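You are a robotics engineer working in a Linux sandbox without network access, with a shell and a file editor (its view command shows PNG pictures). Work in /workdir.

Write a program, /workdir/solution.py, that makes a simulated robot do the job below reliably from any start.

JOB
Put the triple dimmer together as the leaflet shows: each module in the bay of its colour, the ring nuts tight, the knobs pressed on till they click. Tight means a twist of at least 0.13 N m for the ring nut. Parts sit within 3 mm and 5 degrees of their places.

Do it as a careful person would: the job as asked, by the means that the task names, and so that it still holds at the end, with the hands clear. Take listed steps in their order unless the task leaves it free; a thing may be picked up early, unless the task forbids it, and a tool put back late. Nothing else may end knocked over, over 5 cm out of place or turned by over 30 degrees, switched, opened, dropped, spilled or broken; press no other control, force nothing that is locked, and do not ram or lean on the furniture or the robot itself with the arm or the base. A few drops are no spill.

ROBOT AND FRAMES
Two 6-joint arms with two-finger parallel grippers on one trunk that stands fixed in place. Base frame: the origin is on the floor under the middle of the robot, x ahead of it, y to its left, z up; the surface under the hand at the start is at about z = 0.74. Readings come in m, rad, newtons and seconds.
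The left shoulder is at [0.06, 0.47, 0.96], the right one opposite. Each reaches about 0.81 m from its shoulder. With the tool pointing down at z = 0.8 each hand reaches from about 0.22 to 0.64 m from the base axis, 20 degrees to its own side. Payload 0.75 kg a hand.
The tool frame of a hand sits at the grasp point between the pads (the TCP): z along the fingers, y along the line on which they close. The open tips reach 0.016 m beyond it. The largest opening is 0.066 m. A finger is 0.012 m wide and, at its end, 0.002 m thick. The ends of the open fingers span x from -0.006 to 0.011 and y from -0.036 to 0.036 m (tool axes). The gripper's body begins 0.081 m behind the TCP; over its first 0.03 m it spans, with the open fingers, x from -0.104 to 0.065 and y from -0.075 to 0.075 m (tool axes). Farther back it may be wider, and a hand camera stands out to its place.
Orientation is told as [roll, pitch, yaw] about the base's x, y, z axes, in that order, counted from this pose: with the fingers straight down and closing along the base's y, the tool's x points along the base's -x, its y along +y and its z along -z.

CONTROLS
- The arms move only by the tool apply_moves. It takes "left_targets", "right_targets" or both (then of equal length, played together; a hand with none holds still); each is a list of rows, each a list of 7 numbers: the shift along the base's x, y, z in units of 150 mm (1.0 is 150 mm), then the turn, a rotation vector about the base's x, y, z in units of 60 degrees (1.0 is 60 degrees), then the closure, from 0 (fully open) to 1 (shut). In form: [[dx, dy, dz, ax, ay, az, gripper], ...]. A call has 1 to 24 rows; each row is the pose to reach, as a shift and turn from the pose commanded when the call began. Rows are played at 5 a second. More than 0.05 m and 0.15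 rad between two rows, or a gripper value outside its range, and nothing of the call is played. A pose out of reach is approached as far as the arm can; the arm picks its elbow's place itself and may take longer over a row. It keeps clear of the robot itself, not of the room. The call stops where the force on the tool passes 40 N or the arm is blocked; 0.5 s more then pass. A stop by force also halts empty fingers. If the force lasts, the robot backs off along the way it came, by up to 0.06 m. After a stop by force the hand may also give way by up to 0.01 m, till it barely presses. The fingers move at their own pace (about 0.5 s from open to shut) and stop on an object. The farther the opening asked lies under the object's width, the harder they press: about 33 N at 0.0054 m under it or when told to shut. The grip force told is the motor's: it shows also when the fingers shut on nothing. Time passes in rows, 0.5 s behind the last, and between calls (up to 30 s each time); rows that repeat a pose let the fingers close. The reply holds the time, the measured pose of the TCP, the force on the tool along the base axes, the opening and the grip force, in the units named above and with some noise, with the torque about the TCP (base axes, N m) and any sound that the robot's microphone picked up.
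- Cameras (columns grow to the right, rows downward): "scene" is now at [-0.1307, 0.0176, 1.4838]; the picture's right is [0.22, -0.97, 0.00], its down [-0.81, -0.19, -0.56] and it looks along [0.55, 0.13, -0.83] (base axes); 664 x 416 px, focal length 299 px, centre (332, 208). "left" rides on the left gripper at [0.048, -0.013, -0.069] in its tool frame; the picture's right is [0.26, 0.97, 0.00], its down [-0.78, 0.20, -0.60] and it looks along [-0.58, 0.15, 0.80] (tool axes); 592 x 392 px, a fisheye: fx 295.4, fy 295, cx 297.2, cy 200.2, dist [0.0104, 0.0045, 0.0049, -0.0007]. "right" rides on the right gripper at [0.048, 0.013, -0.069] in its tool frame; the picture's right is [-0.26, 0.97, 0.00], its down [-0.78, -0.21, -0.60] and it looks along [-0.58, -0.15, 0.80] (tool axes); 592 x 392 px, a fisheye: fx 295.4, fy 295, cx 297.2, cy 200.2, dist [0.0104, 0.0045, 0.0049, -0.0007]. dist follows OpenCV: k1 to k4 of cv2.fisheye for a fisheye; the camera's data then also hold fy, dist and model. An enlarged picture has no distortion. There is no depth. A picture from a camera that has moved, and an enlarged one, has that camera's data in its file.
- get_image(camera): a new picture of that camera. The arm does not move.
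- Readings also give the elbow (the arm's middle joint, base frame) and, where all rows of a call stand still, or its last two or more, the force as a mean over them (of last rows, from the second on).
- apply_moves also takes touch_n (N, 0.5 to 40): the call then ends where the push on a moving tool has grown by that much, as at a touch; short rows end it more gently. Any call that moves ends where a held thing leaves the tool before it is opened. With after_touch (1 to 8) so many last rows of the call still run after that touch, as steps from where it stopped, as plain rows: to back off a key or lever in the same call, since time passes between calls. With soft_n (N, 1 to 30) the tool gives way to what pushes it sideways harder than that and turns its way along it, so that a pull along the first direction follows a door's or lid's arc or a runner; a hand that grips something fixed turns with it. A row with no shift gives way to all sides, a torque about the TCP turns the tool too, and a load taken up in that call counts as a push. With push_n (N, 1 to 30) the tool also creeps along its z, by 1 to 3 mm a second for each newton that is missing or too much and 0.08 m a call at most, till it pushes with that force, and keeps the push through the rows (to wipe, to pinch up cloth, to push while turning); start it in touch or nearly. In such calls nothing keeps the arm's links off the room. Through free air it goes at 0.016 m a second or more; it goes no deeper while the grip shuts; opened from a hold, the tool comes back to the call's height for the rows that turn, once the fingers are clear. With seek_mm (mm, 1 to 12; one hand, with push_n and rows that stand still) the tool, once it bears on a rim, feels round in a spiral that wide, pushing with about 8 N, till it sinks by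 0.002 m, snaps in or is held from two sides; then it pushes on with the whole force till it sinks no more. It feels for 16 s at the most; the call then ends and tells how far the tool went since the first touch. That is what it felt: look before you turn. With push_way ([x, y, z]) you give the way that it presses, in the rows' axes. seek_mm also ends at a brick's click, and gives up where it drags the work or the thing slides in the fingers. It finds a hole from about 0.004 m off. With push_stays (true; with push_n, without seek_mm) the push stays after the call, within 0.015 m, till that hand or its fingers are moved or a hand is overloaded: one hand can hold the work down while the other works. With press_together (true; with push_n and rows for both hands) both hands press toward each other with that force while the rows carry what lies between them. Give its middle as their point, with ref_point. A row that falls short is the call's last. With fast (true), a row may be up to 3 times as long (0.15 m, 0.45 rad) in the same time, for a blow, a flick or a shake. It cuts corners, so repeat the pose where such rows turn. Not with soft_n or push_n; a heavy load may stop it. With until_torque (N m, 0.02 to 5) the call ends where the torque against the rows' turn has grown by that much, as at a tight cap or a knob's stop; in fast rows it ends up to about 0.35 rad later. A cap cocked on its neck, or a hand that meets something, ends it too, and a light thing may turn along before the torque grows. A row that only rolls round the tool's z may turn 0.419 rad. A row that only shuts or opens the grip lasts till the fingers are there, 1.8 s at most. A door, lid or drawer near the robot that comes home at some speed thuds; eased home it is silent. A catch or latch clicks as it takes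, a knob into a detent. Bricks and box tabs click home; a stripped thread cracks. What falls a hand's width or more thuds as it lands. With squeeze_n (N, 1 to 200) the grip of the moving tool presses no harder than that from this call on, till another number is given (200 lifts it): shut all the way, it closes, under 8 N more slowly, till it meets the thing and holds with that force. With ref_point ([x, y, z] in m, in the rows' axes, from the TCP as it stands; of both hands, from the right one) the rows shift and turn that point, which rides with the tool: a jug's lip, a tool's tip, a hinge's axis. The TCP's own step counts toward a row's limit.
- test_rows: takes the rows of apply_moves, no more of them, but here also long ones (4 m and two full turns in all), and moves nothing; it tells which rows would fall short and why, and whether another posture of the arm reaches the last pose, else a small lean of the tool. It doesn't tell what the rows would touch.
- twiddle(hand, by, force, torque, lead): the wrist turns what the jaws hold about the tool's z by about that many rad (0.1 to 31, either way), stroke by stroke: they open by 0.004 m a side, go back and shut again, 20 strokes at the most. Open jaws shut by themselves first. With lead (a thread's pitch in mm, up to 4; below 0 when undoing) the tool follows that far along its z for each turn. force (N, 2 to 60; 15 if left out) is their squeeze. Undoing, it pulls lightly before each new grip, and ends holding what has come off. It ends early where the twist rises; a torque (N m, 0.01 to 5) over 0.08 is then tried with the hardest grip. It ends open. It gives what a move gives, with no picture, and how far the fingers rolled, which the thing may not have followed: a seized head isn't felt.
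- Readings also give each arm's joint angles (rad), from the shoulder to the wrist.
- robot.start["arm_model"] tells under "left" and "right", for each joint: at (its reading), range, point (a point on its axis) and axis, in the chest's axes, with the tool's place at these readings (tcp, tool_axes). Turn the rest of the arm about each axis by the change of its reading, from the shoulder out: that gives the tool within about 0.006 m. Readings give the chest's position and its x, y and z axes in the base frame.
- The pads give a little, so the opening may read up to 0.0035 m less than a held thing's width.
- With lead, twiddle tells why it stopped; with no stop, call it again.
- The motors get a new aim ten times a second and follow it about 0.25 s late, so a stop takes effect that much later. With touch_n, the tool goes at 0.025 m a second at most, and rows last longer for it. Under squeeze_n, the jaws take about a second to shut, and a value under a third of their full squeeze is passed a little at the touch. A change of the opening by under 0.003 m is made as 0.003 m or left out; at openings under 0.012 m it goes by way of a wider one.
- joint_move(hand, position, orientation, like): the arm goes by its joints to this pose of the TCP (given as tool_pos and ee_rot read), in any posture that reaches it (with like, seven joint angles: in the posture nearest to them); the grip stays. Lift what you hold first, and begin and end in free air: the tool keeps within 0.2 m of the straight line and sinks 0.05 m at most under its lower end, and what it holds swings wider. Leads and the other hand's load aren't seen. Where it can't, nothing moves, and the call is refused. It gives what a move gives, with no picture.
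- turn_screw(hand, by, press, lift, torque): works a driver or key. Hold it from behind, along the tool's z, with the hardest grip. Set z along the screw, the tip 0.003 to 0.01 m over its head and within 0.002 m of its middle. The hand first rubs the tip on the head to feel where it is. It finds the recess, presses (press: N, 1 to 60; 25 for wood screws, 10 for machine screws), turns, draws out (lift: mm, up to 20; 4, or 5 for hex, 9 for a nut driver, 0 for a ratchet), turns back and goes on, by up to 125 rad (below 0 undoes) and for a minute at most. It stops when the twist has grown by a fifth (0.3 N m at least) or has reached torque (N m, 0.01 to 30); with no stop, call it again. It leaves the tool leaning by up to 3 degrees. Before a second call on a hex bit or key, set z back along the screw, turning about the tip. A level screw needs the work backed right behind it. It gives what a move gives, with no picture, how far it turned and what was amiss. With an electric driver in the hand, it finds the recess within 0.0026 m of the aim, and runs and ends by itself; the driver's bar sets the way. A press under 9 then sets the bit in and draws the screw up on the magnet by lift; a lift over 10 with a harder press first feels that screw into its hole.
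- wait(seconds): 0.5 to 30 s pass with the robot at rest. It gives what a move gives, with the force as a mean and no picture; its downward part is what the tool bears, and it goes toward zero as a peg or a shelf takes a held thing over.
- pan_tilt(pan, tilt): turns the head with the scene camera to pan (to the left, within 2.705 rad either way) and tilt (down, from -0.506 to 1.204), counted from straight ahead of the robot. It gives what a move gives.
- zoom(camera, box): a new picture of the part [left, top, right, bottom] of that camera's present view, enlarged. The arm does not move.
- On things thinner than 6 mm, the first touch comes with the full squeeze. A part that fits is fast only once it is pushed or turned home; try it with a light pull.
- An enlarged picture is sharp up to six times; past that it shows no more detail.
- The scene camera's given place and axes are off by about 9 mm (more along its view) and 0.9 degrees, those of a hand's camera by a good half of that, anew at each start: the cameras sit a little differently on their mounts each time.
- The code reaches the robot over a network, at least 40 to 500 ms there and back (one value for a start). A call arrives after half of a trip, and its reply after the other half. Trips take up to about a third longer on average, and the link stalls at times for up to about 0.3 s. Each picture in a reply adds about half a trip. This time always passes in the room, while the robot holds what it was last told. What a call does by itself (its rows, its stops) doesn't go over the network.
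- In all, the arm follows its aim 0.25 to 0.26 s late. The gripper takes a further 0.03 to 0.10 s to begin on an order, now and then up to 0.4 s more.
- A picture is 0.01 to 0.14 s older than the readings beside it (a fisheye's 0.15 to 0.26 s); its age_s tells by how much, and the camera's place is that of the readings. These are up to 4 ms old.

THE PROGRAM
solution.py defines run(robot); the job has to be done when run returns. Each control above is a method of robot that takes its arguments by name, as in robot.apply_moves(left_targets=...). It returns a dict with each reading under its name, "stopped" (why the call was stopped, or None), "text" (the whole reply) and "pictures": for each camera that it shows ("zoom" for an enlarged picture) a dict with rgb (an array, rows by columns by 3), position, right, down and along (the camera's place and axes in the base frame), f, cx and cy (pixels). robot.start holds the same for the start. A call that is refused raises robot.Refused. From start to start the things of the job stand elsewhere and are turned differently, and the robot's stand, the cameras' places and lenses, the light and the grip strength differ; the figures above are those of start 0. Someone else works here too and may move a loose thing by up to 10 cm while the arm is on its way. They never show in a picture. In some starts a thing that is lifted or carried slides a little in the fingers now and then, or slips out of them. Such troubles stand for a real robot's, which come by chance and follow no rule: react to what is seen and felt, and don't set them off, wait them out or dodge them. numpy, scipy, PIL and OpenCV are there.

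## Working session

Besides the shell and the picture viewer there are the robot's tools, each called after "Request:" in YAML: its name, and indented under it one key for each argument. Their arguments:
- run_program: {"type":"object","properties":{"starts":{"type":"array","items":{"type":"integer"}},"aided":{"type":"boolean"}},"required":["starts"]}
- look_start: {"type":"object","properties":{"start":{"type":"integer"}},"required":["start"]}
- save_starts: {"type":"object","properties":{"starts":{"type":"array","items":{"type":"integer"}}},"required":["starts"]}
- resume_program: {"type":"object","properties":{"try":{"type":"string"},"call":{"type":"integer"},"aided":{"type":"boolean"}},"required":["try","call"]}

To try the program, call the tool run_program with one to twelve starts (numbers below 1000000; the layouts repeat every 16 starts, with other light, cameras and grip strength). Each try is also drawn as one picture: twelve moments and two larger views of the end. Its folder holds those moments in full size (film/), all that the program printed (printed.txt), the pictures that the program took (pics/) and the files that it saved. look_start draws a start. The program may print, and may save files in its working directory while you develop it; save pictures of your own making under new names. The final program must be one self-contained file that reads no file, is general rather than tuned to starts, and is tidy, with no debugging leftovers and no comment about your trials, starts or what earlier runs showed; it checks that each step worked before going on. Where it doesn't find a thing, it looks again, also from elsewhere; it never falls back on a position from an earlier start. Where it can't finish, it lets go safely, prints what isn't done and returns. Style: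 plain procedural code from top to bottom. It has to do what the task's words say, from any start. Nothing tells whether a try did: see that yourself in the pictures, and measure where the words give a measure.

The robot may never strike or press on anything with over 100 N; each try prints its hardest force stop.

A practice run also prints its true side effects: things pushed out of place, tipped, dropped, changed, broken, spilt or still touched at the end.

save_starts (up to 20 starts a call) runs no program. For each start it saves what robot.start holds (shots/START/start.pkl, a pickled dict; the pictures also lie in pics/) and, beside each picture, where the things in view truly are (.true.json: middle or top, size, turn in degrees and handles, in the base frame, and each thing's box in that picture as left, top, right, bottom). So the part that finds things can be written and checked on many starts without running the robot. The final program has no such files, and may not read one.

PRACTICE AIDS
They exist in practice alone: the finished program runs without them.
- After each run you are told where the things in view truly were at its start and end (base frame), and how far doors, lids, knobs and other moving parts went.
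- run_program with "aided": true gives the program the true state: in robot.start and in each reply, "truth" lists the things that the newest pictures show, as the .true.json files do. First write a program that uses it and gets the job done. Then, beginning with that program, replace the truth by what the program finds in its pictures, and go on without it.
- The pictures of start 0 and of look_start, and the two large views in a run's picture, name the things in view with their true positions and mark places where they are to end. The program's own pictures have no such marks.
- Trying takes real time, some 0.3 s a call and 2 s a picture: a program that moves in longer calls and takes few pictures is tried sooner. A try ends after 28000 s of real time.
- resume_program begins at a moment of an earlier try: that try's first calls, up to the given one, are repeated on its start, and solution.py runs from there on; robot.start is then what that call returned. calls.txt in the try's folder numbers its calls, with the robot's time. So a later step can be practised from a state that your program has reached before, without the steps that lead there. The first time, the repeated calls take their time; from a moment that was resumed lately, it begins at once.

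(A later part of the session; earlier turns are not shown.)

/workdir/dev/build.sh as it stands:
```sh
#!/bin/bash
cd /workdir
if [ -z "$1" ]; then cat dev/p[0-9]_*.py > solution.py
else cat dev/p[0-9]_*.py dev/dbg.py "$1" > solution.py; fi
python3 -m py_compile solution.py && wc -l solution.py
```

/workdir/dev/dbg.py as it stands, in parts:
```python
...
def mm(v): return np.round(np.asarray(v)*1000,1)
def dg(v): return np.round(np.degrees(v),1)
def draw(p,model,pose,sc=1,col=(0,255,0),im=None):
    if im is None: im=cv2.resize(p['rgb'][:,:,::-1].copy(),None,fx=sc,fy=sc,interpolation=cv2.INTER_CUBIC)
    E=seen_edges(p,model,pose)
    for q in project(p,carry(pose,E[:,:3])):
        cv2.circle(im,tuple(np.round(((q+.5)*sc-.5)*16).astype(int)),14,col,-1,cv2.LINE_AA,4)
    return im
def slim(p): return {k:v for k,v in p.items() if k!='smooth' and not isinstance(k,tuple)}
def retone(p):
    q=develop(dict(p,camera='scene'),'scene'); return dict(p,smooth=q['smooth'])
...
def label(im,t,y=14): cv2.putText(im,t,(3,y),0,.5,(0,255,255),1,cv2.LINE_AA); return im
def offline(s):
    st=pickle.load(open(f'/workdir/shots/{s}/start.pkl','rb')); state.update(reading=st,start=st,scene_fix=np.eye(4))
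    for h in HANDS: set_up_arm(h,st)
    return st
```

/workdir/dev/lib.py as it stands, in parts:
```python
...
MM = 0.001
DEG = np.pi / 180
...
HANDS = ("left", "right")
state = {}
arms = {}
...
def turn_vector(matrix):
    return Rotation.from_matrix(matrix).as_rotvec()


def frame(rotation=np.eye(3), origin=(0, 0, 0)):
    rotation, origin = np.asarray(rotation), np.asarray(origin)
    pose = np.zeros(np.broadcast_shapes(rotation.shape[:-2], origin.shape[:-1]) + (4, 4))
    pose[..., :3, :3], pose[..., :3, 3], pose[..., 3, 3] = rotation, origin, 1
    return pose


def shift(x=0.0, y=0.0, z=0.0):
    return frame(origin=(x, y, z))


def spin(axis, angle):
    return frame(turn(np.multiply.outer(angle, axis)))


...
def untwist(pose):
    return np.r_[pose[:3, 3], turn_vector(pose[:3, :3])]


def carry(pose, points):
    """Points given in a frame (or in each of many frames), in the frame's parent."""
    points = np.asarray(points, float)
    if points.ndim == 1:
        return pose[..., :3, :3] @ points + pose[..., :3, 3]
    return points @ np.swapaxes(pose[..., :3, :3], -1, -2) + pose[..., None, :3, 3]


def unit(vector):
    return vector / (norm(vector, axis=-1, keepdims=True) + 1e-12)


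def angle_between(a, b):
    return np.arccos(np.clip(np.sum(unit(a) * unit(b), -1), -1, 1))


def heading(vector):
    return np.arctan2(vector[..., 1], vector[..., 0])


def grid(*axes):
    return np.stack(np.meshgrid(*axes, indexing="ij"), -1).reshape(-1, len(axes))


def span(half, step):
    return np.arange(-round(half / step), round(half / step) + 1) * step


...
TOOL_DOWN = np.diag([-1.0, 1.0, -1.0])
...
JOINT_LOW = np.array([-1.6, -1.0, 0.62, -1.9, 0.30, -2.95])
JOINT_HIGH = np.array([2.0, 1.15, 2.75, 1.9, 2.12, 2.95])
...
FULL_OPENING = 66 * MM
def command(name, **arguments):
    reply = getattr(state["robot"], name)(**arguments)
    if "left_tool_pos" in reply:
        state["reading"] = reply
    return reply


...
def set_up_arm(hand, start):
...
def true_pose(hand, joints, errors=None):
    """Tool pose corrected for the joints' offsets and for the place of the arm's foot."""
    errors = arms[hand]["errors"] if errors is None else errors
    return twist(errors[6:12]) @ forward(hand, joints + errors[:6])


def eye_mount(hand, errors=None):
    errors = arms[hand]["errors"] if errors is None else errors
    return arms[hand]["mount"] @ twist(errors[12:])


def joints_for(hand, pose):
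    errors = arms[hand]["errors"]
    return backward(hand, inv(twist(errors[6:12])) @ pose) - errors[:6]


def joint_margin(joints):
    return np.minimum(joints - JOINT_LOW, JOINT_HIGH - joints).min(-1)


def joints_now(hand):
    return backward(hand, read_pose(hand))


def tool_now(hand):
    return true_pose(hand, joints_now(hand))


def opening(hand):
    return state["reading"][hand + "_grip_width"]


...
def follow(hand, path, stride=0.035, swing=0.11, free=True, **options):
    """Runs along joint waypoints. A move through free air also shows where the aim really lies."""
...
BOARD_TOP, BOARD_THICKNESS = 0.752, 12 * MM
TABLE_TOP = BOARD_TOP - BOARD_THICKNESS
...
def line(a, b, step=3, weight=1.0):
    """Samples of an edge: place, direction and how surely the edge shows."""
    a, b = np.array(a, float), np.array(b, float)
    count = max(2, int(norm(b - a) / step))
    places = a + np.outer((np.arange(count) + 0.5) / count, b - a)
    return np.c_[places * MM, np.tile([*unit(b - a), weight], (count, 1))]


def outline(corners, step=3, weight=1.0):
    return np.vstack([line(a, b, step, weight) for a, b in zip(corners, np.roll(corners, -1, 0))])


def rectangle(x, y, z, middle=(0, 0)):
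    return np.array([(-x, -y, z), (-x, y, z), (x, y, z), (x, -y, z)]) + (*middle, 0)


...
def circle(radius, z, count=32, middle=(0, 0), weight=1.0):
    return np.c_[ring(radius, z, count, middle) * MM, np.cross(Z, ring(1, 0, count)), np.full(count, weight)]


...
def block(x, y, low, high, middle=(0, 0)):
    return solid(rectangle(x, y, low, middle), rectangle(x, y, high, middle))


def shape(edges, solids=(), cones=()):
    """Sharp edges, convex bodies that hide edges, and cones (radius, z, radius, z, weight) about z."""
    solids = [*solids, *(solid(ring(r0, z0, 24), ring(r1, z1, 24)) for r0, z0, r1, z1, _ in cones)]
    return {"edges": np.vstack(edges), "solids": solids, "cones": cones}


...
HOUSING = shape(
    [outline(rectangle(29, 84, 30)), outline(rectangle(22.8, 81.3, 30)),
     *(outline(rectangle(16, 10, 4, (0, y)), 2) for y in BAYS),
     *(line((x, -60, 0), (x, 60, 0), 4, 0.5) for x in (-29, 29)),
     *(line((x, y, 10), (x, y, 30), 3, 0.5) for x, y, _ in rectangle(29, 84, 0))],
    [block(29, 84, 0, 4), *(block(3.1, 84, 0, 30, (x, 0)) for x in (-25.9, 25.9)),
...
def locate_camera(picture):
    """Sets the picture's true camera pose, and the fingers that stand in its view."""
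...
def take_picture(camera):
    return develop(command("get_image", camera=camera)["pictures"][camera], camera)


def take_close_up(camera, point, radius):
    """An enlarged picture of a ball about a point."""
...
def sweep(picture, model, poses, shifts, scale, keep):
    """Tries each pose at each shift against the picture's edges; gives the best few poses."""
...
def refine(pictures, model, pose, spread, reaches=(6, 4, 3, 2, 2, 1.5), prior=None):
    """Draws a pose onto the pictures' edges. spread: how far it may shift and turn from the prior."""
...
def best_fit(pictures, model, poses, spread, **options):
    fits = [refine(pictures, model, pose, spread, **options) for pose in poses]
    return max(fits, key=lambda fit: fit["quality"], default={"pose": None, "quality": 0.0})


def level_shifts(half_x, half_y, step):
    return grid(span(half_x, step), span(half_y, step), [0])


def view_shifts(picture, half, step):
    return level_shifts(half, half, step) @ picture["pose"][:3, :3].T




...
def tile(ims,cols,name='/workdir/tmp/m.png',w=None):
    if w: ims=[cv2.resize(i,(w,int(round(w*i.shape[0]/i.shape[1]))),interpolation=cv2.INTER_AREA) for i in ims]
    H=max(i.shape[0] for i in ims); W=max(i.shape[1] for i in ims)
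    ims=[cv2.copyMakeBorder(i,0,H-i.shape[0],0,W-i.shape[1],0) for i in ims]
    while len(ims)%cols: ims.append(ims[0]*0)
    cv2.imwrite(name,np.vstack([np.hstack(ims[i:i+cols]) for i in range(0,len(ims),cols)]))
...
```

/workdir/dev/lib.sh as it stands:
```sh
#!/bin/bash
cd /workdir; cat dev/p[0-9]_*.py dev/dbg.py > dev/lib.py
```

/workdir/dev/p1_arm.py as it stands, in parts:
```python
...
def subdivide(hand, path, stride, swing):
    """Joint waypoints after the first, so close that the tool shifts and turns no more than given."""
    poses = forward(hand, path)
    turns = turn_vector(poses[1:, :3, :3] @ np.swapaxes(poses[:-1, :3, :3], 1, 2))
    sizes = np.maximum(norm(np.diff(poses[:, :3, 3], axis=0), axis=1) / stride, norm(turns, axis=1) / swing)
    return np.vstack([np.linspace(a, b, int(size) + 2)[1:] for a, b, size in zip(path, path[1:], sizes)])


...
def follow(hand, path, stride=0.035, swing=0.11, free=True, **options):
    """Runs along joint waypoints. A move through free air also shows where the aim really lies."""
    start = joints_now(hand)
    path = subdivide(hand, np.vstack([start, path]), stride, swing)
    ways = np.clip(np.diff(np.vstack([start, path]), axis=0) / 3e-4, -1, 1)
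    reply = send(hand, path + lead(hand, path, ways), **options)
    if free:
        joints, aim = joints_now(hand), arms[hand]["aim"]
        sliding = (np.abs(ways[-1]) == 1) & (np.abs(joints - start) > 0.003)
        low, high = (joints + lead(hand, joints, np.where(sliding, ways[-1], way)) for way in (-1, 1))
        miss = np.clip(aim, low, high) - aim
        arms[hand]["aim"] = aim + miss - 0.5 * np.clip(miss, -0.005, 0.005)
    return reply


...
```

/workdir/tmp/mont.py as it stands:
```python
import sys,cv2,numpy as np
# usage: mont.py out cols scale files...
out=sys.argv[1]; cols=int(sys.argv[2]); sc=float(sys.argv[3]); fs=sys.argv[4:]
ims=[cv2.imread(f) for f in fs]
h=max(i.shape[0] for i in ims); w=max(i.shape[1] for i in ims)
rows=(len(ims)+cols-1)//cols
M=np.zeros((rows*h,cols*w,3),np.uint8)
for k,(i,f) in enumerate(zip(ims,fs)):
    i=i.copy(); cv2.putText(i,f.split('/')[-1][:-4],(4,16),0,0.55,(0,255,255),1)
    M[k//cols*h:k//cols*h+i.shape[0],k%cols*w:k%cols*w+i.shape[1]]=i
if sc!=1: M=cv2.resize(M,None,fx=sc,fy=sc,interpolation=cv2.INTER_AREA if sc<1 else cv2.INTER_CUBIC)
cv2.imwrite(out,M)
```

```bash
cd /workdir
cat > dev/p4_room.py <<'EOF'
# ---------------------------------------------------------------- keeping clear

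TRAVEL_FLOOR = BOARD_TOP + 72 * MM

# Balls (x, y, z, radius) that cover a finger, from its inner face outward, and the rest of the hand.
FINGER_BALLS = np.array([(-0.6, 1, 15, 1), (7.3, 1, 15, 1), (-1.5, 3, 8, 3), (7, 3, 8, 3),
                         (-3, 5, 0, 4.5), (7, 5, 0, 4.5), (-4.5, 7.5, -10, 6.5), (7.5, 7.5, -10, 6.5),
                         (-7, 10.5, -20, 9), (8, 10.5, -20, 9), (-9, 15, -37, 13), (9, 15, -37, 13),
                         (-12, 20, -55, 17), (12, 20, -55, 17), (0, 22, -75, 24)]) * MM
HAND_BALLS = np.array([*((x, y, -95, 19) for x in (-10, 10) for y in span(66, 22)),
                       *((x, y, -128, 26) for x in (-45, -72, -100) for y in (-14, 14)),
                       (50, -10, -80, 23), (50, 10, -80, 23), (45, 0, -102, 25),
                       (0, 0, -135, 45), (0, 0, -175, 45), (0, 0, -215, 50)]) * MM


def body(pose, half, middle=(0, 0, 0)):
    """A box (three half sizes, mm) or a cylinder (radius and half height) to keep clear of."""
    return inv(pose @ shift(*np.multiply(middle, MM))), np.multiply(half, MM)


def hand_balls(width):
    fingers = FINGER_BALLS + (0, width / 2, 0, 0)
    return np.vstack([fingers, fingers * (1, -1, 1, 1), HAND_BALLS])


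def clearance(poses, balls, bodies):
    """For each pose, the least gap between balls that ride on it and the table or any of the bodies."""
    middles = carry(poses, balls[:, :3]).astype(np.float32)
    gaps = middles[..., 2] - TABLE_TOP
    for into, half in bodies:
        local = np.abs(carry(into.astype(np.float32), middles))
        if len(half) == 2:
            local = np.stack([norm(local[..., :2], axis=-1), local[..., 2]], -1)
        over = local - half
        gaps = np.minimum(gaps, norm(over.clip(0), axis=-1) + over.max(-1).clip(None, 0))
    return (gaps - balls[:, 3]).min(-1)


def obstacles(*but):
    """All that the hands have to keep clear of."""
    parts = [part for part in state["parts"] if part["pose"] is not None and not any(part is it for it in but)]
    return state["fixtures"] + [body(part["pose"], *it) for part in parts for it in part["kind"]["bodies"]]


def travel(hand, goal):
    """Goes up, across and down to a pose, by the lowest way that is clear."""
    held = arms[hand]["held"]
    balls, bodies = hand_balls(opening(hand)), obstacles(held)
    if held:
        load = held["kind"]["balls"]
        balls = np.vstack([balls, np.c_[carry(held["in_hand"], load[:, :3]), load[:, 3]]])
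    direct = true_pose(hand, np.linspace(joints_now(hand), joints_for(hand, goal), 17))
    lowest = (carry(direct, balls[:, :3])[..., 2] - balls[:, 3]).min(1)
    bow = np.sqrt(np.sin(np.linspace(0, np.pi, 17)).clip(0))
    ways = []
    for back, up in itertools.product((0, 0.04, 0.09, 0.15), (0, 0.04)):
        poses = direct.copy()
        poses[:, 2, 3] += np.maximum(TRAVEL_FLOOR - lowest, 0) + up * bow
        poses[:, 0, 3] -= back * bow
        path = np.clip(joints_for(hand, poses), JOINT_LOW, JOINT_HIGH)
        ways.append((min(clearance(true_pose(hand, path[1:-1]), balls, bodies).min(), 0.008), path))
        if ways[-1][0] == 0.008:
            break
    path = max(ways, key=lambda way: way[0])[1]
    return follow(hand, [*path[1 if lowest[0] > TRAVEL_FLOOR else 0:-1:1], *(
        [path[-1]] if lowest[-1] < TRAVEL_FLOOR else []), joints_for(hand, goal)])


def park(hand):
    spot = arms[hand]["shoulder"] + (0.28, 0.02 * arms[hand]["side"], 0.02)
    if norm(tool_now(hand)[:3, 3] - spot) > 0.05:
        travel(hand, frame(TOOL_DOWN, spot))


def attitude(headings, leans, tilts=0.0):
    """Tool turns: the closing line's heading, a lean about that line, and a tilt of the line itself."""
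    return spin(Z, headings) @ spin(X, tilts) @ spin(Y, leans) @ frame(TOOL_DOWN)


EOF
cat > dev/p5_setup.py <<'EOF'
# ---------------------------------------------------------------- the bench and the arms' calibration

BOARD_HALF, BOARD_MIDDLE = (150, 320), (10, 0)
BOARD = shape([outline(rectangle(*BOARD_HALF, 0, BOARD_MIDDLE), 10),
               outline(rectangle(*BOARD_HALF, -12, BOARD_MIDDLE), 10, 0.5), HOUSING["edges"][::2]],
              [block(*BOARD_HALF, -12, 0, BOARD_MIDDLE), *HOUSING["solids"]])
ON_LEVEL = [0.02, 0.02, 1e-5, 1e-5, 1e-5, 0.1]
ERROR_SPREAD = np.r_[[0.015] * 3, [0.05] * 3, 0.015, 0.015, 0.005, 0.003, 0.003, 0.02, [0.006] * 3, [0.01] * 3]


def scene_overview():
    picture = take_picture("scene")
    state["scene_pose"] = picture["pose"]
    return picture


def find_housing():
    """The housing's pose, which from here on anchors the frame for the cameras and the arms."""
    for pan in (None, 0.0, 0.4, -0.4):
        if pan is not None:
            command("pan_tilt", pan=pan, tilt=0.95)
        overview = scene_overview()
        poses = [shift(0.47, 0, BOARD_TOP) @ spin(Z, yaw) for yaw in span(30 * DEG, 5 * DEG)]
        for guess in sweep(overview, HOUSING, poses, level_shifts(0.2, 0.28, 0.003), 1, 2):
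            close = take_close_up("scene", guess[:3, 3], 0.085)
            poses = [guess @ spin(Z, yaw) for yaw in span(6 * DEG, 1.5 * DEG)]
            fit = best_fit([close], HOUSING, sweep(close, HOUSING, poses, level_shifts(0.012, 0.012, 0.001), 2, 3),
                           [0.02, 0.02, 0.01, 0.015, 0.015, 0.1])
            if fit["quality"] > 0.65:
                seen = refine([overview, close], BOARD, fit["pose"], [0.01] * 3 + [0.015] * 3, (3, 2, 2, 1.5))["pose"]
                ray = seen[:3, 3] - close["pose"][:3, 3]
                housing = shift(*seen[:3, 3] + ray * (BOARD_TOP - seen[2, 3]) / ray[2]) @ spin(Z, heading(seen[:3, 0]))
                state["scene_fix"] = housing @ inv(seen) @ state["scene_fix"]
                state["scene_pose"] = locate_camera(overview)["pose"]
                return housing, overview, locate_camera(close)
    return None, None, None


def calibration_views(hand, count):
    """Joint angles from which the hand's camera sees the housing, as unlike each other as may be."""
    target = carry(state["housing"], (0, 0, 0.02))
    angles = grid(span(np.pi, 20 * DEG), span(40 * DEG, 20 * DEG), span(25 * DEG, 25 * DEG), (0.19, 0.26))
    tools = attitude(*angles[:, :3].T)
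    eyes = tools @ arms[hand]["mount"]
    sight = carry(eyes, unit(np.array([0, -0.3, 1]))) - eyes[:, :3, 3]
    tools[:, :3, 3] = target - angles[:, 3:] * sight - eyes[:, :3, 3]
    joints = joints_for(hand, tools)
    good = (joint_margin(joints) > 0.05) & (sight[:, 2] < -0.6) & (tools[:, 2, 3] > TRAVEL_FLOOR + 0.035)
    joints = joints[good][clearance(tools[good], hand_balls(FULL_OPENING), obstacles()) > 0.035]
    weights = np.array([2, 1, 1, 1, 1, 0.4])
    chosen = [joints[norm((joints - joints_now(hand)) * weights, axis=1).argmin()]]
    while len(chosen) < count:
        chosen.append(joints[norm((joints[:, None] - chosen) * weights, axis=2).min(1).argmax()])
    order = [chosen.pop(0)]
    while chosen:
        order.append(chosen.pop(np.abs(chosen - order[-1]).max(1).argmin()))
    return order


def solve_errors(hand, sightings):
    """Joint offsets, the arm's foot and the camera's seat that best explain the sightings."""
    joints, seen, sureness = map(np.array, zip(*sightings))
    noise = inv(sureness + np.eye(6)) + np.diag([2e-4] * 3 + [1e-3] * 3) ** 2
    whiten = np.swapaxes(np.linalg.cholesky(inv(noise)), 1, 2)

    def misfit(errors):
        gaps = inv(true_pose(hand, joints, errors) @ eye_mount(hand, errors) @ seen) @ state["housing"]
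        gaps = np.c_[gaps[:, :3, 3], turn_vector(gaps[:, :3, :3])]
        return np.r_[errors / ERROR_SPREAD, (whiten @ gaps[..., None]).ravel()]

    result = least_squares(misfit, arms[hand]["errors"], loss="soft_l1", x_scale=ERROR_SPREAD)
    arms[hand]["errors"] = result.x
    return norm(result.fun[len(ERROR_SPREAD):].reshape(-1, 6), axis=1)


def calibrate(hand):
    """Learns where this arm's tool and camera truly are, from looks at the empty housing."""
    housing, sightings = state["housing"], []
    for joints in calibration_views(hand, 10):
        travel(hand, true_pose(hand, joints))
        doubt = 0.15 if len(sightings) < 3 else 0.06
        picture = take_close_up(hand, carry(housing, (0, 0, 0.02)), 0.09 + 0.2 * doubt)
        ray = housing[:3, 3] - picture["pose"][:3, 3]
        poses = [shift(*ray * share) @ housing @ spin(Z, yaw)
                 for share in span(doubt / 2, 0.03) for yaw in span(doubt / 2, 0.035)]
        guesses = sweep(picture, HOUSING, poses, view_shifts(picture, doubt * norm(ray), 0.0015), 4, 4)
        fit = best_fit([picture], HOUSING, guesses, [0.03] * 3 + [0.1] * 3, reaches=(8, 6, 4, 3, 2, 2, 1.5))
        note("calibration", picture, HOUSING, fit)
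        if fit["quality"] > 0.7:
            sightings.append((picture["joints"], inv(picture["pose"]) @ fit["pose"], fit["sureness"]))
            misfits = solve_errors(hand, sightings)
    if len(sightings) < 5:
        return False
    solve_errors(hand, [sighting for sighting, misfit in zip(sightings, misfits) if misfit < 3 * np.median(misfits)])
    return True


EOF
cat >> dev/dbg.py <<'EOF'
NOTES=[]
def note(tag,p,model=None,fit=None,**kw):
    n=len(NOTES); rec=dict(tag=tag,pic=slim(p),fit=fit,truth=state['reading'].get('truth'),t=state['reading']['time_s'],errors={h:arms[h]['errors'] for h in HANDS},**kw)
    NOTES.append(tag)
    if 'robot' in state:
        import os; os.makedirs('n',exist_ok=True)
        rec['pic']=dict(rec['pic'],rgb=cv2.imencode('.png',p['rgb'])[1])
        pickle.dump(rec,open('n/%03d.pkl'%n,'wb'))
        im=p['rgb'][:,:,::-1].copy()
        if fit and fit.get('pose') is not None: im=draw(p,model,fit['pose'])
        cv2.imwrite('n/%03d.jpg'%n,label(im,'%d %s %s'%(n,tag,'%.2f'%fit['quality'] if fit else '')))
def load(f):
    r=pickle.load(open(f,'rb')); r['pic']['rgb']=cv2.imdecode(r['pic']['rgb'],1); r['pic']=retone(r['pic']); return r
EOF
cat > dev/e4.py <<'EOF'
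def run(robot):
    t0=time.time()
    state.update(robot=robot, reading=robot.start, start=robot.start, scene_fix=np.eye(4), fixtures=[], parts=[])
    for h in HANDS: set_up_arm(h, robot.start)
    for h in HANDS: park(h)
    housing,ov,close=find_housing(); state['housing']=housing
    note('overview',ov,BOARD,dict(pose=housing,quality=0),housing=housing); note('housing',close,HOUSING,dict(pose=housing,quality=0))
    truth=command('get_image',camera='scene')['truth']
    TH=[t for t in truth if t['name']=='dimmer housing'][0]['centre']; W=housing@inv(shift(TH[0],TH[1],.752))
    print('housing',mm(housing[:3,3]-[*TH[:2],.752]),dg(heading(housing[:3,0])),'fix',mm(untwist(state['scene_fix'])))
    for x in(-.12,.1):
        for y in(-.2,0,.18,.36):
            note('tile',take_close_up('scene',carry(housing,(x,y,0)),.1),W=W)
    state['fixtures']=[body(housing,(*BOARD_HALF,6),(*BOARD_MIDDLE,-6)),body(housing@shift(.178,0,-.012)@spin(Y,25*DEG),(100,400,160),(100,0,160)),body(housing,(250,150,60),(0,600,48))]
    for h in HANDS[::-1]:
        ok=calibrate(h); e=arms[h]['errors']; print(h,ok,dg(e[:6]),mm(e[6:9]),dg(e[9:12]),mm(e[12:15]),dg(e[15:]),round(time.time()-t0))
        if h=='right': park(h)
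    T=[t for t in truth if any(k in t['name'] for k in('module','knob','nut'))]
    T.sort(key=lambda t:-t['centre'][1])
    cur='left'
    for t in T:
        c=carry(W,t['centre']); h='left' if c[1]>-.0 else 'right'
        if h!=cur: park(cur); cur=h
        A=grid(span(np.pi,15*DEG),span(45*DEG,15*DEG),[0.],[.13,.16]); tools=attitude(*A[:,:3].T); eyes=tools@eye_mount(h)
        sight=carry(eyes,unit(np.array([0,-.2,1])))-eyes[:,:3,3]; tools[:,:3,3]=c-A[:,3:]*sight-eyes[:,:3,3]
        q=joints_for(h,tools); good=(joint_margin(q)>.03)&(sight[:,2]<-.55)&(clearance(tools,hand_balls(.066),obstacles())>.015)&(tools[:,2,3]>.83)
        cost=np.where(good,sight[:,2]*2+.3*np.abs(q-joints_now(h)).max(1)+A[:,3]*10,1e9)
        for k in range(2):
            i=cost.argmin()
            if cost[i]>1e8: print('no view',t['name']); break
            travel(h,tools[i]); e=tools[i,:3,3]-tool_now(h)[:3,3]
            p=take_close_up(h,c,.045); note(t['name'],p,W=W,thing=t)
            cost+=3*np.exp(-(angle_between(sight,sight[i])/.5)**2)
    print('real',round(time.time()-t0))
EOF
dev/build.sh dev/e4.py
```

```text
782 solution.py
```

Request:
run_program:
  starts: [2]
  aided: true

```text
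start 2: the program crashed; ended at 0 s after 0 calls; force stops 0; side effects: none; picture: runs/011_start2/film.png
truly, at the start (base frame, m): blue dimmer module middle [0.613, 0.254, 0.778], turned 82.0 degrees; red dimmer module middle [0.506, 0.247, 0.778], turned -152.0 degrees; green dimmer module middle [0.574, 0.071, 0.778], turned -50.0 degrees; insulating shield middle [0.445, -0.205, 0.762], turned -90.0 degrees; brass face plate middle [0.545, -0.205, 0.762], turned -90.0 degrees; ring nut middle [0.377, 0.352, 0.75], turned -178.0 degrees; ring nut middle [0.543, -0.022, 0.756], turned 52.0 degrees; ring nut middle [0.452, 0.184, 0.756], turned 114.0 degrees; brass knob middle [0.398, 0.164, 0.764], turned 135.0 degrees; brass knob middle [0.5, 0.368, 0.754], turned -6.0 degrees; brass knob middle [0.341, 0.23, 0.764], turned 29.0 degrees; dimmer housing middle [0.48, 0.02, 0.767], turned -90.0 degrees; grey t-shirt middle [0.453, 0.548, 0.781], its own corners (two of the hem, then the upper outer ends) [[0.584, 0.547, 0.743], [0.437, 0.524, 0.742], [0.55, 0.652, 0.741], [0.538, 0.481, 0.741]], the middle of its top edge [0.323, 0.573, 0.747], 13% lying open; dimmer board middle [0.49, 0.02, 0.75], turned -90.0 degrees; leaflet middle [0.784, 0.05, 0.873], turned -85.0 degrees
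truly, at the end (base frame, m): blue dimmer module middle [0.613, 0.254, 0.778], turned 82.0 degrees; red dimmer module middle [0.506, 0.247, 0.778], turned -152.0 degrees; green dimmer module middle [0.574, 0.071, 0.778], turned -50.0 degrees; insulating shield middle [0.445, -0.205, 0.762], turned -90.0 degrees; brass face plate middle [0.545, -0.205, 0.762], turned -90.0 degrees; ring nut middle [0.377, 0.352, 0.75], turned -178.0 degrees; ring nut middle [0.543, -0.022, 0.756], turned 52.0 degrees; ring nut middle [0.452, 0.184, 0.756], turned 114.0 degrees; brass knob middle [0.398, 0.164, 0.764], turned 135.0 degrees; brass knob middle [0.5, 0.368, 0.754], turned -6.0 degrees; brass knob middle [0.341, 0.23, 0.764], turned 29.0 degrees; dimmer housing middle [0.48, 0.02, 0.767], turned -90.0 degrees; grey t-shirt middle [0.453, 0.548, 0.781], its own corners (two of the hem, then the upper outer ends) [[0.584, 0.547, 0.743], [0.437, 0.524, 0.742], [0.55, 0.652, 0.741], [0.538, 0.481, 0.741]], the middle of its top edge [0.323, 0.573, 0.747], 13% lying open; dimmer board middle [0.49, 0.02, 0.75], turned -90.0 degrees; leaflet middle [0.784, 0.05, 0.873], turned -85.0 degrees
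Traceback (most recent call last):
  File "solution.py", line 753, in run
    for h in HANDS: park(h)
                    ~~~~^^^
  File "solution.py", line 605, in park
    travel(hand, frame(TOOL_DOWN, spot))
    ~~~~~~^^^^^^^^^^^^^^^^^^^^^^^^^^^^^^
  File "solution.py", line 598, in travel
    return follow(hand, [*path[1 if lowest[0] > TRAVEL_FLOOR else 0:-1:1], *(
  File "solution.py", line 241, in follow
    reply = send(hand, path + lead(hand, path, ways), **options)
                              ~~~~^^^^^^^^^^^^^^^^^^
  File "solution.py", line 207, in lead
    sag = JOINT_SOFTNESS * slopes(energy, joints)
                           ~~~~~~^^^^^^^^^^^^^^^^
  File "solution.py", line 194, in slopes
    return (function(joints + 1e-6 * np.eye(6)) - function(joints)) / 1e-6
            ~~~~~~~~^^^^^^^^^^^^^^^^^^^^^^^^^^^
  File "solution.py", line 202, in energy
    tool = forward(hand, q)
  File "solution.py", line 135, in forward
    elbow = spin(Z, q[0]) @ spin(Y, q[1] + arm["crank"]) @ shift(z=upper)
            ~~~~^^^^^^^^^
  File "solution.py", line 42, in spin
    return frame(turn(np.multiply.outer(angle, axis)))
                 ~~~~^^^^^^^^^^^^^^^^^^^^^^^^^^^^^^^^
  File "solution.py", line 23, in turn
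    return Rotation.from_rotvec(vector).as_matrix()
           ~~~~~~~~~~~~~~~~~~~~^^^^^^^^
  File "scipy/spatial/transform/_rotation.pyx", line 1280, in scipy.spatial.transform._rotation.Rotation.from_rotvec
ValueError: Expected `rot_vec` to have shape (3,) or (N, 3), got (16, 6, 3)
```

```bash
cd /workdir; python3 - <<'EOF'
import re
def sub(f,a,b):
    s=open(f).read(); assert a in s,(f,a); open(f,'w').write(s.replace(a,b))
sub('dev/p0_head.py','''    return Rotation.from_rotvec(vector).as_matrix()
''','''    return Rotation.from_rotvec(np.reshape(vector, (-1, 3))).as_matrix().reshape(*np.shape(vector), 3)
''')
sub('dev/p4_room.py','''    path = max(ways, key=lambda way: way[0])[1]
    return follow(hand, [*path[1 if lowest[0] > TRAVEL_FLOOR else 0:-1:1], *(
        [path[-1]] if lowest[-1] < TRAVEL_FLOOR else []), joints_for(hand, goal)])
''','''    return follow(hand, [*max(ways, key=lambda way: way[0])[1], joints_for(hand, goal)])
''')
sub('dev/p1_arm.py','''    path = subdivide(hand, np.vstack([start, path]), stride, swing)
''','''    path = np.vstack([start, path])
    distinct = np.abs(np.diff(path, axis=0)).max(1) > 1e-5
    path = subdivide(hand, path[np.r_[True, distinct[:-1], distinct[-1] or not distinct.any()]], stride, swing)
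''')
EOF
cat > tmp/sub.py <<'EOF'
def sub(f,a,b):
    f='/workdir/dev/'+f if not f.startswith('/') else f
    s=open(f).read(); assert s.count(a)>=1,(f,a); open(f,'w').write(s.replace(a,b))
EOF
cat > tmp/mock.py <<'EOF'
# kinematic dry run: ideal arm, saved pictures
import sys,pickle,numpy as np; sys.path[:0]=['/workdir']
from scipy.spatial.transform import Rotation as R
import solution as S
class Mock:
    class Refused(Exception): pass
    def __init__(s,n): s.start=pickle.load(open(f'/workdir/shots/{n}/start.pkl','rb')); s.r=dict(s.start); s.n=0
    def apply_moves(s,**k):
        for h in S.HANDS:
            rows=k.get(h+'_targets')
            if rows:
                rows=np.array(rows); assert len(rows)<=24; d=np.diff(np.vstack([np.zeros(7),rows]),axis=0)
                assert np.linalg.norm(d[:,:3],axis=1).max()*.15<=.05
                s.r[h+'_tool_pos']=list(s.r[h+'_tool_pos']+rows[-1,:3]*.15)
                s.r[h+'_ee_rot']=list((R.from_rotvec(rows[-1,3:6]*np.pi/3)*R.from_euler('xyz',s.r[h+'_ee_rot'])).as_euler('xyz')); s.n+=len(rows)
        return dict(s.r,stopped=None)
    def get_image(s,camera): print('rows',s.n); raise SystemExit
S.run(Mock(int(sys.argv[1])))
EOF
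dev/build.sh dev/e4.py; python3 tmp/mock.py 2
```

```text
782 solution.py
rows 32
```

Request:
run_program:
  starts: [2]
  aided: true

```text
start 2: the program crashed; ended at 15 s after 5 calls; force stops 0; side effects: none; picture: runs/012_start2/film.png
truly, at the start (base frame, m): blue dimmer module middle [0.613, 0.254, 0.778], turned 82.0 degrees; red dimmer module middle [0.506, 0.247, 0.778], turned -152.0 degrees; green dimmer module middle [0.574, 0.071, 0.778], turned -50.0 degrees; insulating shield middle [0.445, -0.205, 0.762], turned -90.0 degrees; brass face plate middle [0.545, -0.205, 0.762], turned -90.0 degrees; ring nut middle [0.377, 0.352, 0.75], turned -178.0 degrees; ring nut middle [0.543, -0.022, 0.756], turned 52.0 degrees; ring nut middle [0.452, 0.184, 0.756], turned 114.0 degrees; brass knob middle [0.398, 0.164, 0.764], turned 135.0 degrees; brass knob middle [0.5, 0.368, 0.754], turned -6.0 degrees; brass knob middle [0.341, 0.23, 0.764], turned 29.0 degrees; dimmer housing middle [0.48, 0.02, 0.767], turned -90.0 degrees; grey t-shirt middle [0.453, 0.548, 0.781], its own corners (two of the hem, then the upper outer ends) [[0.584, 0.547, 0.743], [0.437, 0.524, 0.742], [0.55, 0.652, 0.741], [0.538, 0.481, 0.741]], the middle of its top edge [0.323, 0.573, 0.747], 13% lying open; dimmer board middle [0.49, 0.02, 0.75], turned -90.0 degrees; leaflet middle [0.784, 0.05, 0.873], turned -85.0 degrees
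truly, at the end (base frame, m): blue dimmer module middle [0.613, 0.254, 0.778], turned 82.0 degrees; red dimmer module middle [0.506, 0.247, 0.778], turned -152.0 degrees; green dimmer module middle [0.574, 0.071, 0.778], turned -50.0 degrees; insulating shield middle [0.445, -0.205, 0.762], turned -90.0 degrees; brass face plate middle [0.545, -0.205, 0.762], turned -90.0 degrees; ring nut middle [0.377, 0.352, 0.75], turned -178.0 degrees; ring nut middle [0.543, -0.022, 0.756], turned 52.0 degrees; ring nut middle [0.452, 0.184, 0.756], turned 114.0 degrees; brass knob middle [0.398, 0.164, 0.764], turned 135.0 degrees; brass knob middle [0.5, 0.368, 0.754], turned -6.0 degrees; brass knob middle [0.341, 0.23, 0.764], turned 29.0 degrees; grey t-shirt middle [0.453, 0.548, 0.781], its own corners (two of the hem, then the upper outer ends) [[0.584, 0.547, 0.743], [0.437, 0.524, 0.742], [0.55, 0.652, 0.741], [0.538, 0.481, 0.741]], the middle of its top edge [0.323, 0.573, 0.747], 13% lying open
Traceback (most recent call last):
  File "solution.py", line 757, in run
    TH=[t for t in truth if t['name']=='dimmer housing'][0]['centre']; W=housing@inv(shift(TH[0],TH[1],.752))
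       ~~~~~~~~~~~~~~~~~~~~~~~~~~~~~~~~~~~~~~~~~~~~~~~~~^^^
IndexError: list index out of range
```

```bash
cd /workdir/runs/012_start2; ls pics n; python3 /workdir/tmp/mont.py /workdir/tmp/m.png 2 1 n/000.jpg n/001.jpg
```

```text
n:
000.jpg
000.pkl
001.jpg
001.pkl

pics:
000_left.json
000_left.png
000_right.json
000_right.png
000_scene.json
000_scene.png
004_scene.json
004_scene.png
005_zoom.json
005_zoom.png
007_scene.json
007_scene.png
```

View /workdir/tmp/m.png

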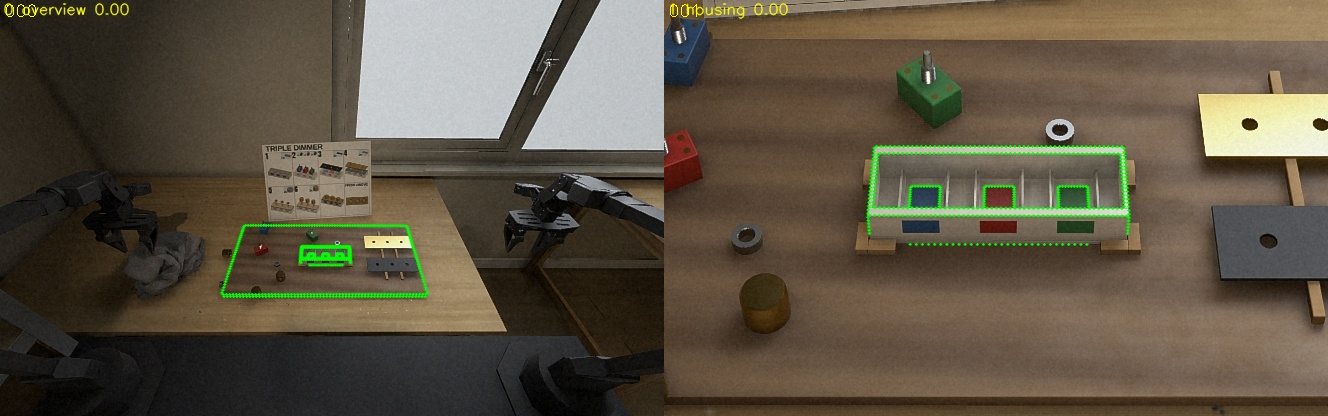

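```bash
cd /workdir; python3 - <<'EOF'
import sys; sys.path[:0]=['tmp']
from sub import sub
sub('e4.py',"truth=command('get_image',camera='scene')['truth']","""truth=list(robot.start['truth'])
    truth+=[t for t in command('get_image',camera='scene')['truth'] if min(norm(np.subtract(t['centre'],u['centre'])) for u in truth)>.005]
    print(len(truth),'things')""")
sub('e4.py',"TH=[t for t in truth if t['name']=='dimmer housing'][0]['centre']","TH=[t for t in truth if t['name']=='insulating shield'][0]['centre']+np.array([.035,.225,0])")
EOF
dev/build.sh dev/e4.py
```

```text
784 solution.py
```

Request:
run_program:
  starts: [2]
  aided: true

```text
start 2: the program ran to its end; ended at 218 s after 88 calls; force stops 0; side effects: none; picture: runs/013_start2/film.png
truly, at the start (base frame, m): blue dimmer module middle [0.613, 0.254, 0.778], turned 82.0 degrees; red dimmer module middle [0.506, 0.247, 0.778], turned -152.0 degrees; green dimmer module middle [0.574, 0.071, 0.778], turned -50.0 degrees; insulating shield middle [0.445, -0.205, 0.762], turned -90.0 degrees; brass face plate middle [0.545, -0.205, 0.762], turned -90.0 degrees; ring nut middle [0.377, 0.352, 0.75], turned -178.0 degrees; ring nut middle [0.543, -0.022, 0.756], turned 52.0 degrees; ring nut middle [0.452, 0.184, 0.756], turned 114.0 degrees; brass knob middle [0.398, 0.164, 0.764], turned 135.0 degrees; brass knob middle [0.5, 0.368, 0.754], turned -6.0 degrees; brass knob middle [0.341, 0.23, 0.764], turned 29.0 degrees; dimmer housing middle [0.48, 0.02, 0.767], turned -90.0 degrees; grey t-shirt middle [0.453, 0.548, 0.781], its own corners (two of the hem, then the upper outer ends) [[0.584, 0.547, 0.743], [0.437, 0.524, 0.742], [0.55, 0.652, 0.741], [0.538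, 0.481, 0.741]], the middle of its top edge [0.323, 0.573, 0.747], 13% lying open; dimmer board middle [0.49, 0.02, 0.75], turned -90.0 degrees; leaflet middle [0.784, 0.05, 0.873], turned -85.0 degrees
truly, at the end (base frame, m): blue dimmer module middle [0.613, 0.254, 0.778], turned 82.0 degrees; red dimmer module middle [0.506, 0.247, 0.778], turned -152.0 degrees; green dimmer module middle [0.574, 0.071, 0.778], turned -50.0 degrees; insulating shield middle [0.445, -0.205, 0.762], turned -90.0 degrees; brass face plate middle [0.545, -0.205, 0.762], turned -90.0 degrees; ring nut middle [0.377, 0.352, 0.75], turned -178.0 degrees; ring nut middle [0.543, -0.022, 0.756], turned 52.0 degrees; ring nut middle [0.452, 0.184, 0.756], turned 114.0 degrees; brass knob middle [0.398, 0.164, 0.764], turned 135.0 degrees; brass knob middle [0.5, 0.368, 0.754], turned -6.0 degrees; brass knob middle [0.341, 0.23, 0.764], turned 29.0 degrees; grey t-shirt middle [0.453, 0.548, 0.781], its own corners (two of the hem, then the upper outer ends) [[0.584, 0.547, 0.743], [0.437, 0.524, 0.742], [0.55, 0.652, 0.741], [0.538, 0.481, 0.741]], the middle of its top edge [0.323, 0.573, 0.747], 13% lying open
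15 things
housing [  5.2 -20.    0. ] -1.3 fix [ -1.3 -10.4  -1.3 -13.9   6.5  -0. ]
right True [-0.8 -1.   0.1  3.6  0.5 -2.4] [  3.3 -17.1  -3.8] [-0.3  0.3 -1.5] [-5.2  3.7 -4.6] [ 0.  -0.  -0.1] 93
left True [ 0.3 -0.5 -0.2 -0.8  1.8 -0.1] [ 8.4  1.7 -3.9] [ 0.5  0.2 -1.5] [ 3.5 -1.  -2.7] [-0.1  0.1  0. ] 169
no view brass knob
no view ring nut
no view ring nut
real 264
```

```bash
cd /workdir/runs/013_start2; ls n | grep jpg | wc -l; python3 /workdir/tmp/mont.py /workdir/tmp/m.png 9 0.29 n/01[0-9].jpg n/02*.jpg n/03*.jpg n/04*.jpg
```

```text
42
```

View /workdir/tmp/m.png

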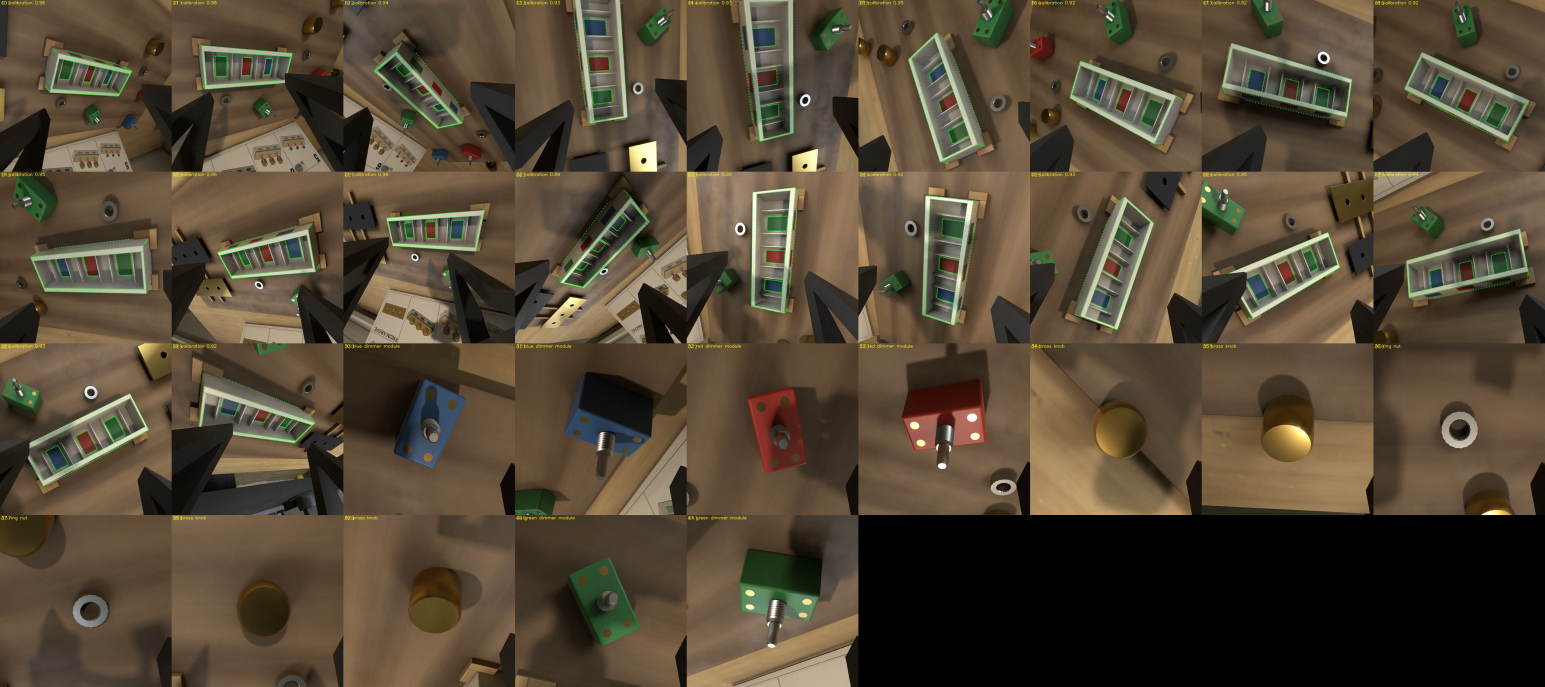

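```bash
cd /workdir; dev/lib.sh; cat > tmp/t3.py <<'EOF'
import sys; sys.path[:0]=['/workdir/dev']
from lib import *
offline(2)
R=[load('runs/013_start2/n/%03d.pkl'%i) for i in range(30,42)]
def module(g):
    a,b,h,rb,hb,rs,hs,dx,dy,dr=g
    return shape([outline(rectangle(a,b,h),2),outline(rectangle(a,b,0),2),*(line((x,y,0),(x,y,h),2) for x,y,_ in rectangle(a,b,0)),
        circle(rs,hs,12),circle(rb,hb,16),circle(rb,h,16),*(circle(dr,h,10,(x,y)) for x,y,_ in rectangle(dx,dy,0))],[block(a,b,0,h)],[(rb,h,rb,hb,1),(rs,hb,rs,hs,1)])
def knob(g):
    r0,r1,h,rt,ht=g
    return shape([circle(r0,0),circle(rt,ht)],[],[(r0,0,r1,h,1)])
def nut(g):
    r,ri,h=g
    return shape([circle(r,h),circle(ri,h,20),circle(r,0,weight=.3)],[],[(r,0,r,h,.3)])
ims=[]
for i in(0,2,10,4,8,6):
    r=R[i]; t=r['thing']; P=[R[i]['pic'],R[i+1]['pic']]; c=carry(r['W'],t['centre'])
    f,g=(module,[22,13,25,5,37,3,53,17,8.5,2.3]) if 'module' in t['name'] else (knob,[15,14.3,24,14.3,24]) if 'knob' in t['name'] else (nut,[9.8,5,8])
    pose=shift(c[0],c[1],.752)@spin(Z,(t['yaw']+90)*DEG+heading(r['W'][:3,0]))
    fit=refine(P,f(g),pose,[.005]*3+[.02,.02,.05],(12,8,6,4,3,3,2))
    print(t['name'],'q %.2f'%fit['quality'],mm(untwist(inv(pose)@fit['pose'])))
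    ims+=[draw(p,f(g),fit['pose'])[130:470,130:470] for p in P]
tile(ims,4,w=390)
EOF
python3 tmp/t3.py
```

```text
blue dimmer module q 0.35 [-2.1 -0.9  0.   4.8 15.6  3.1]
red dimmer module q 0.36 [ -0.3   2.    0.7  44.3 -10.7  -1.1]
green dimmer module q 0.40 [ 1.4 -1.7 -2.6 -2.9 -7.2 -3.7]
brass knob q 0.31 [  0.4  -2.3  -0.7 -50.7   2.2  -0. ]
brass knob q 0.45 [ -2.7  -0.4  -2.6 -22.7  44.    0.1]
ring nut q 0.34 [-1.5 -0.2  0.   5.3 -6.   0. ]
```

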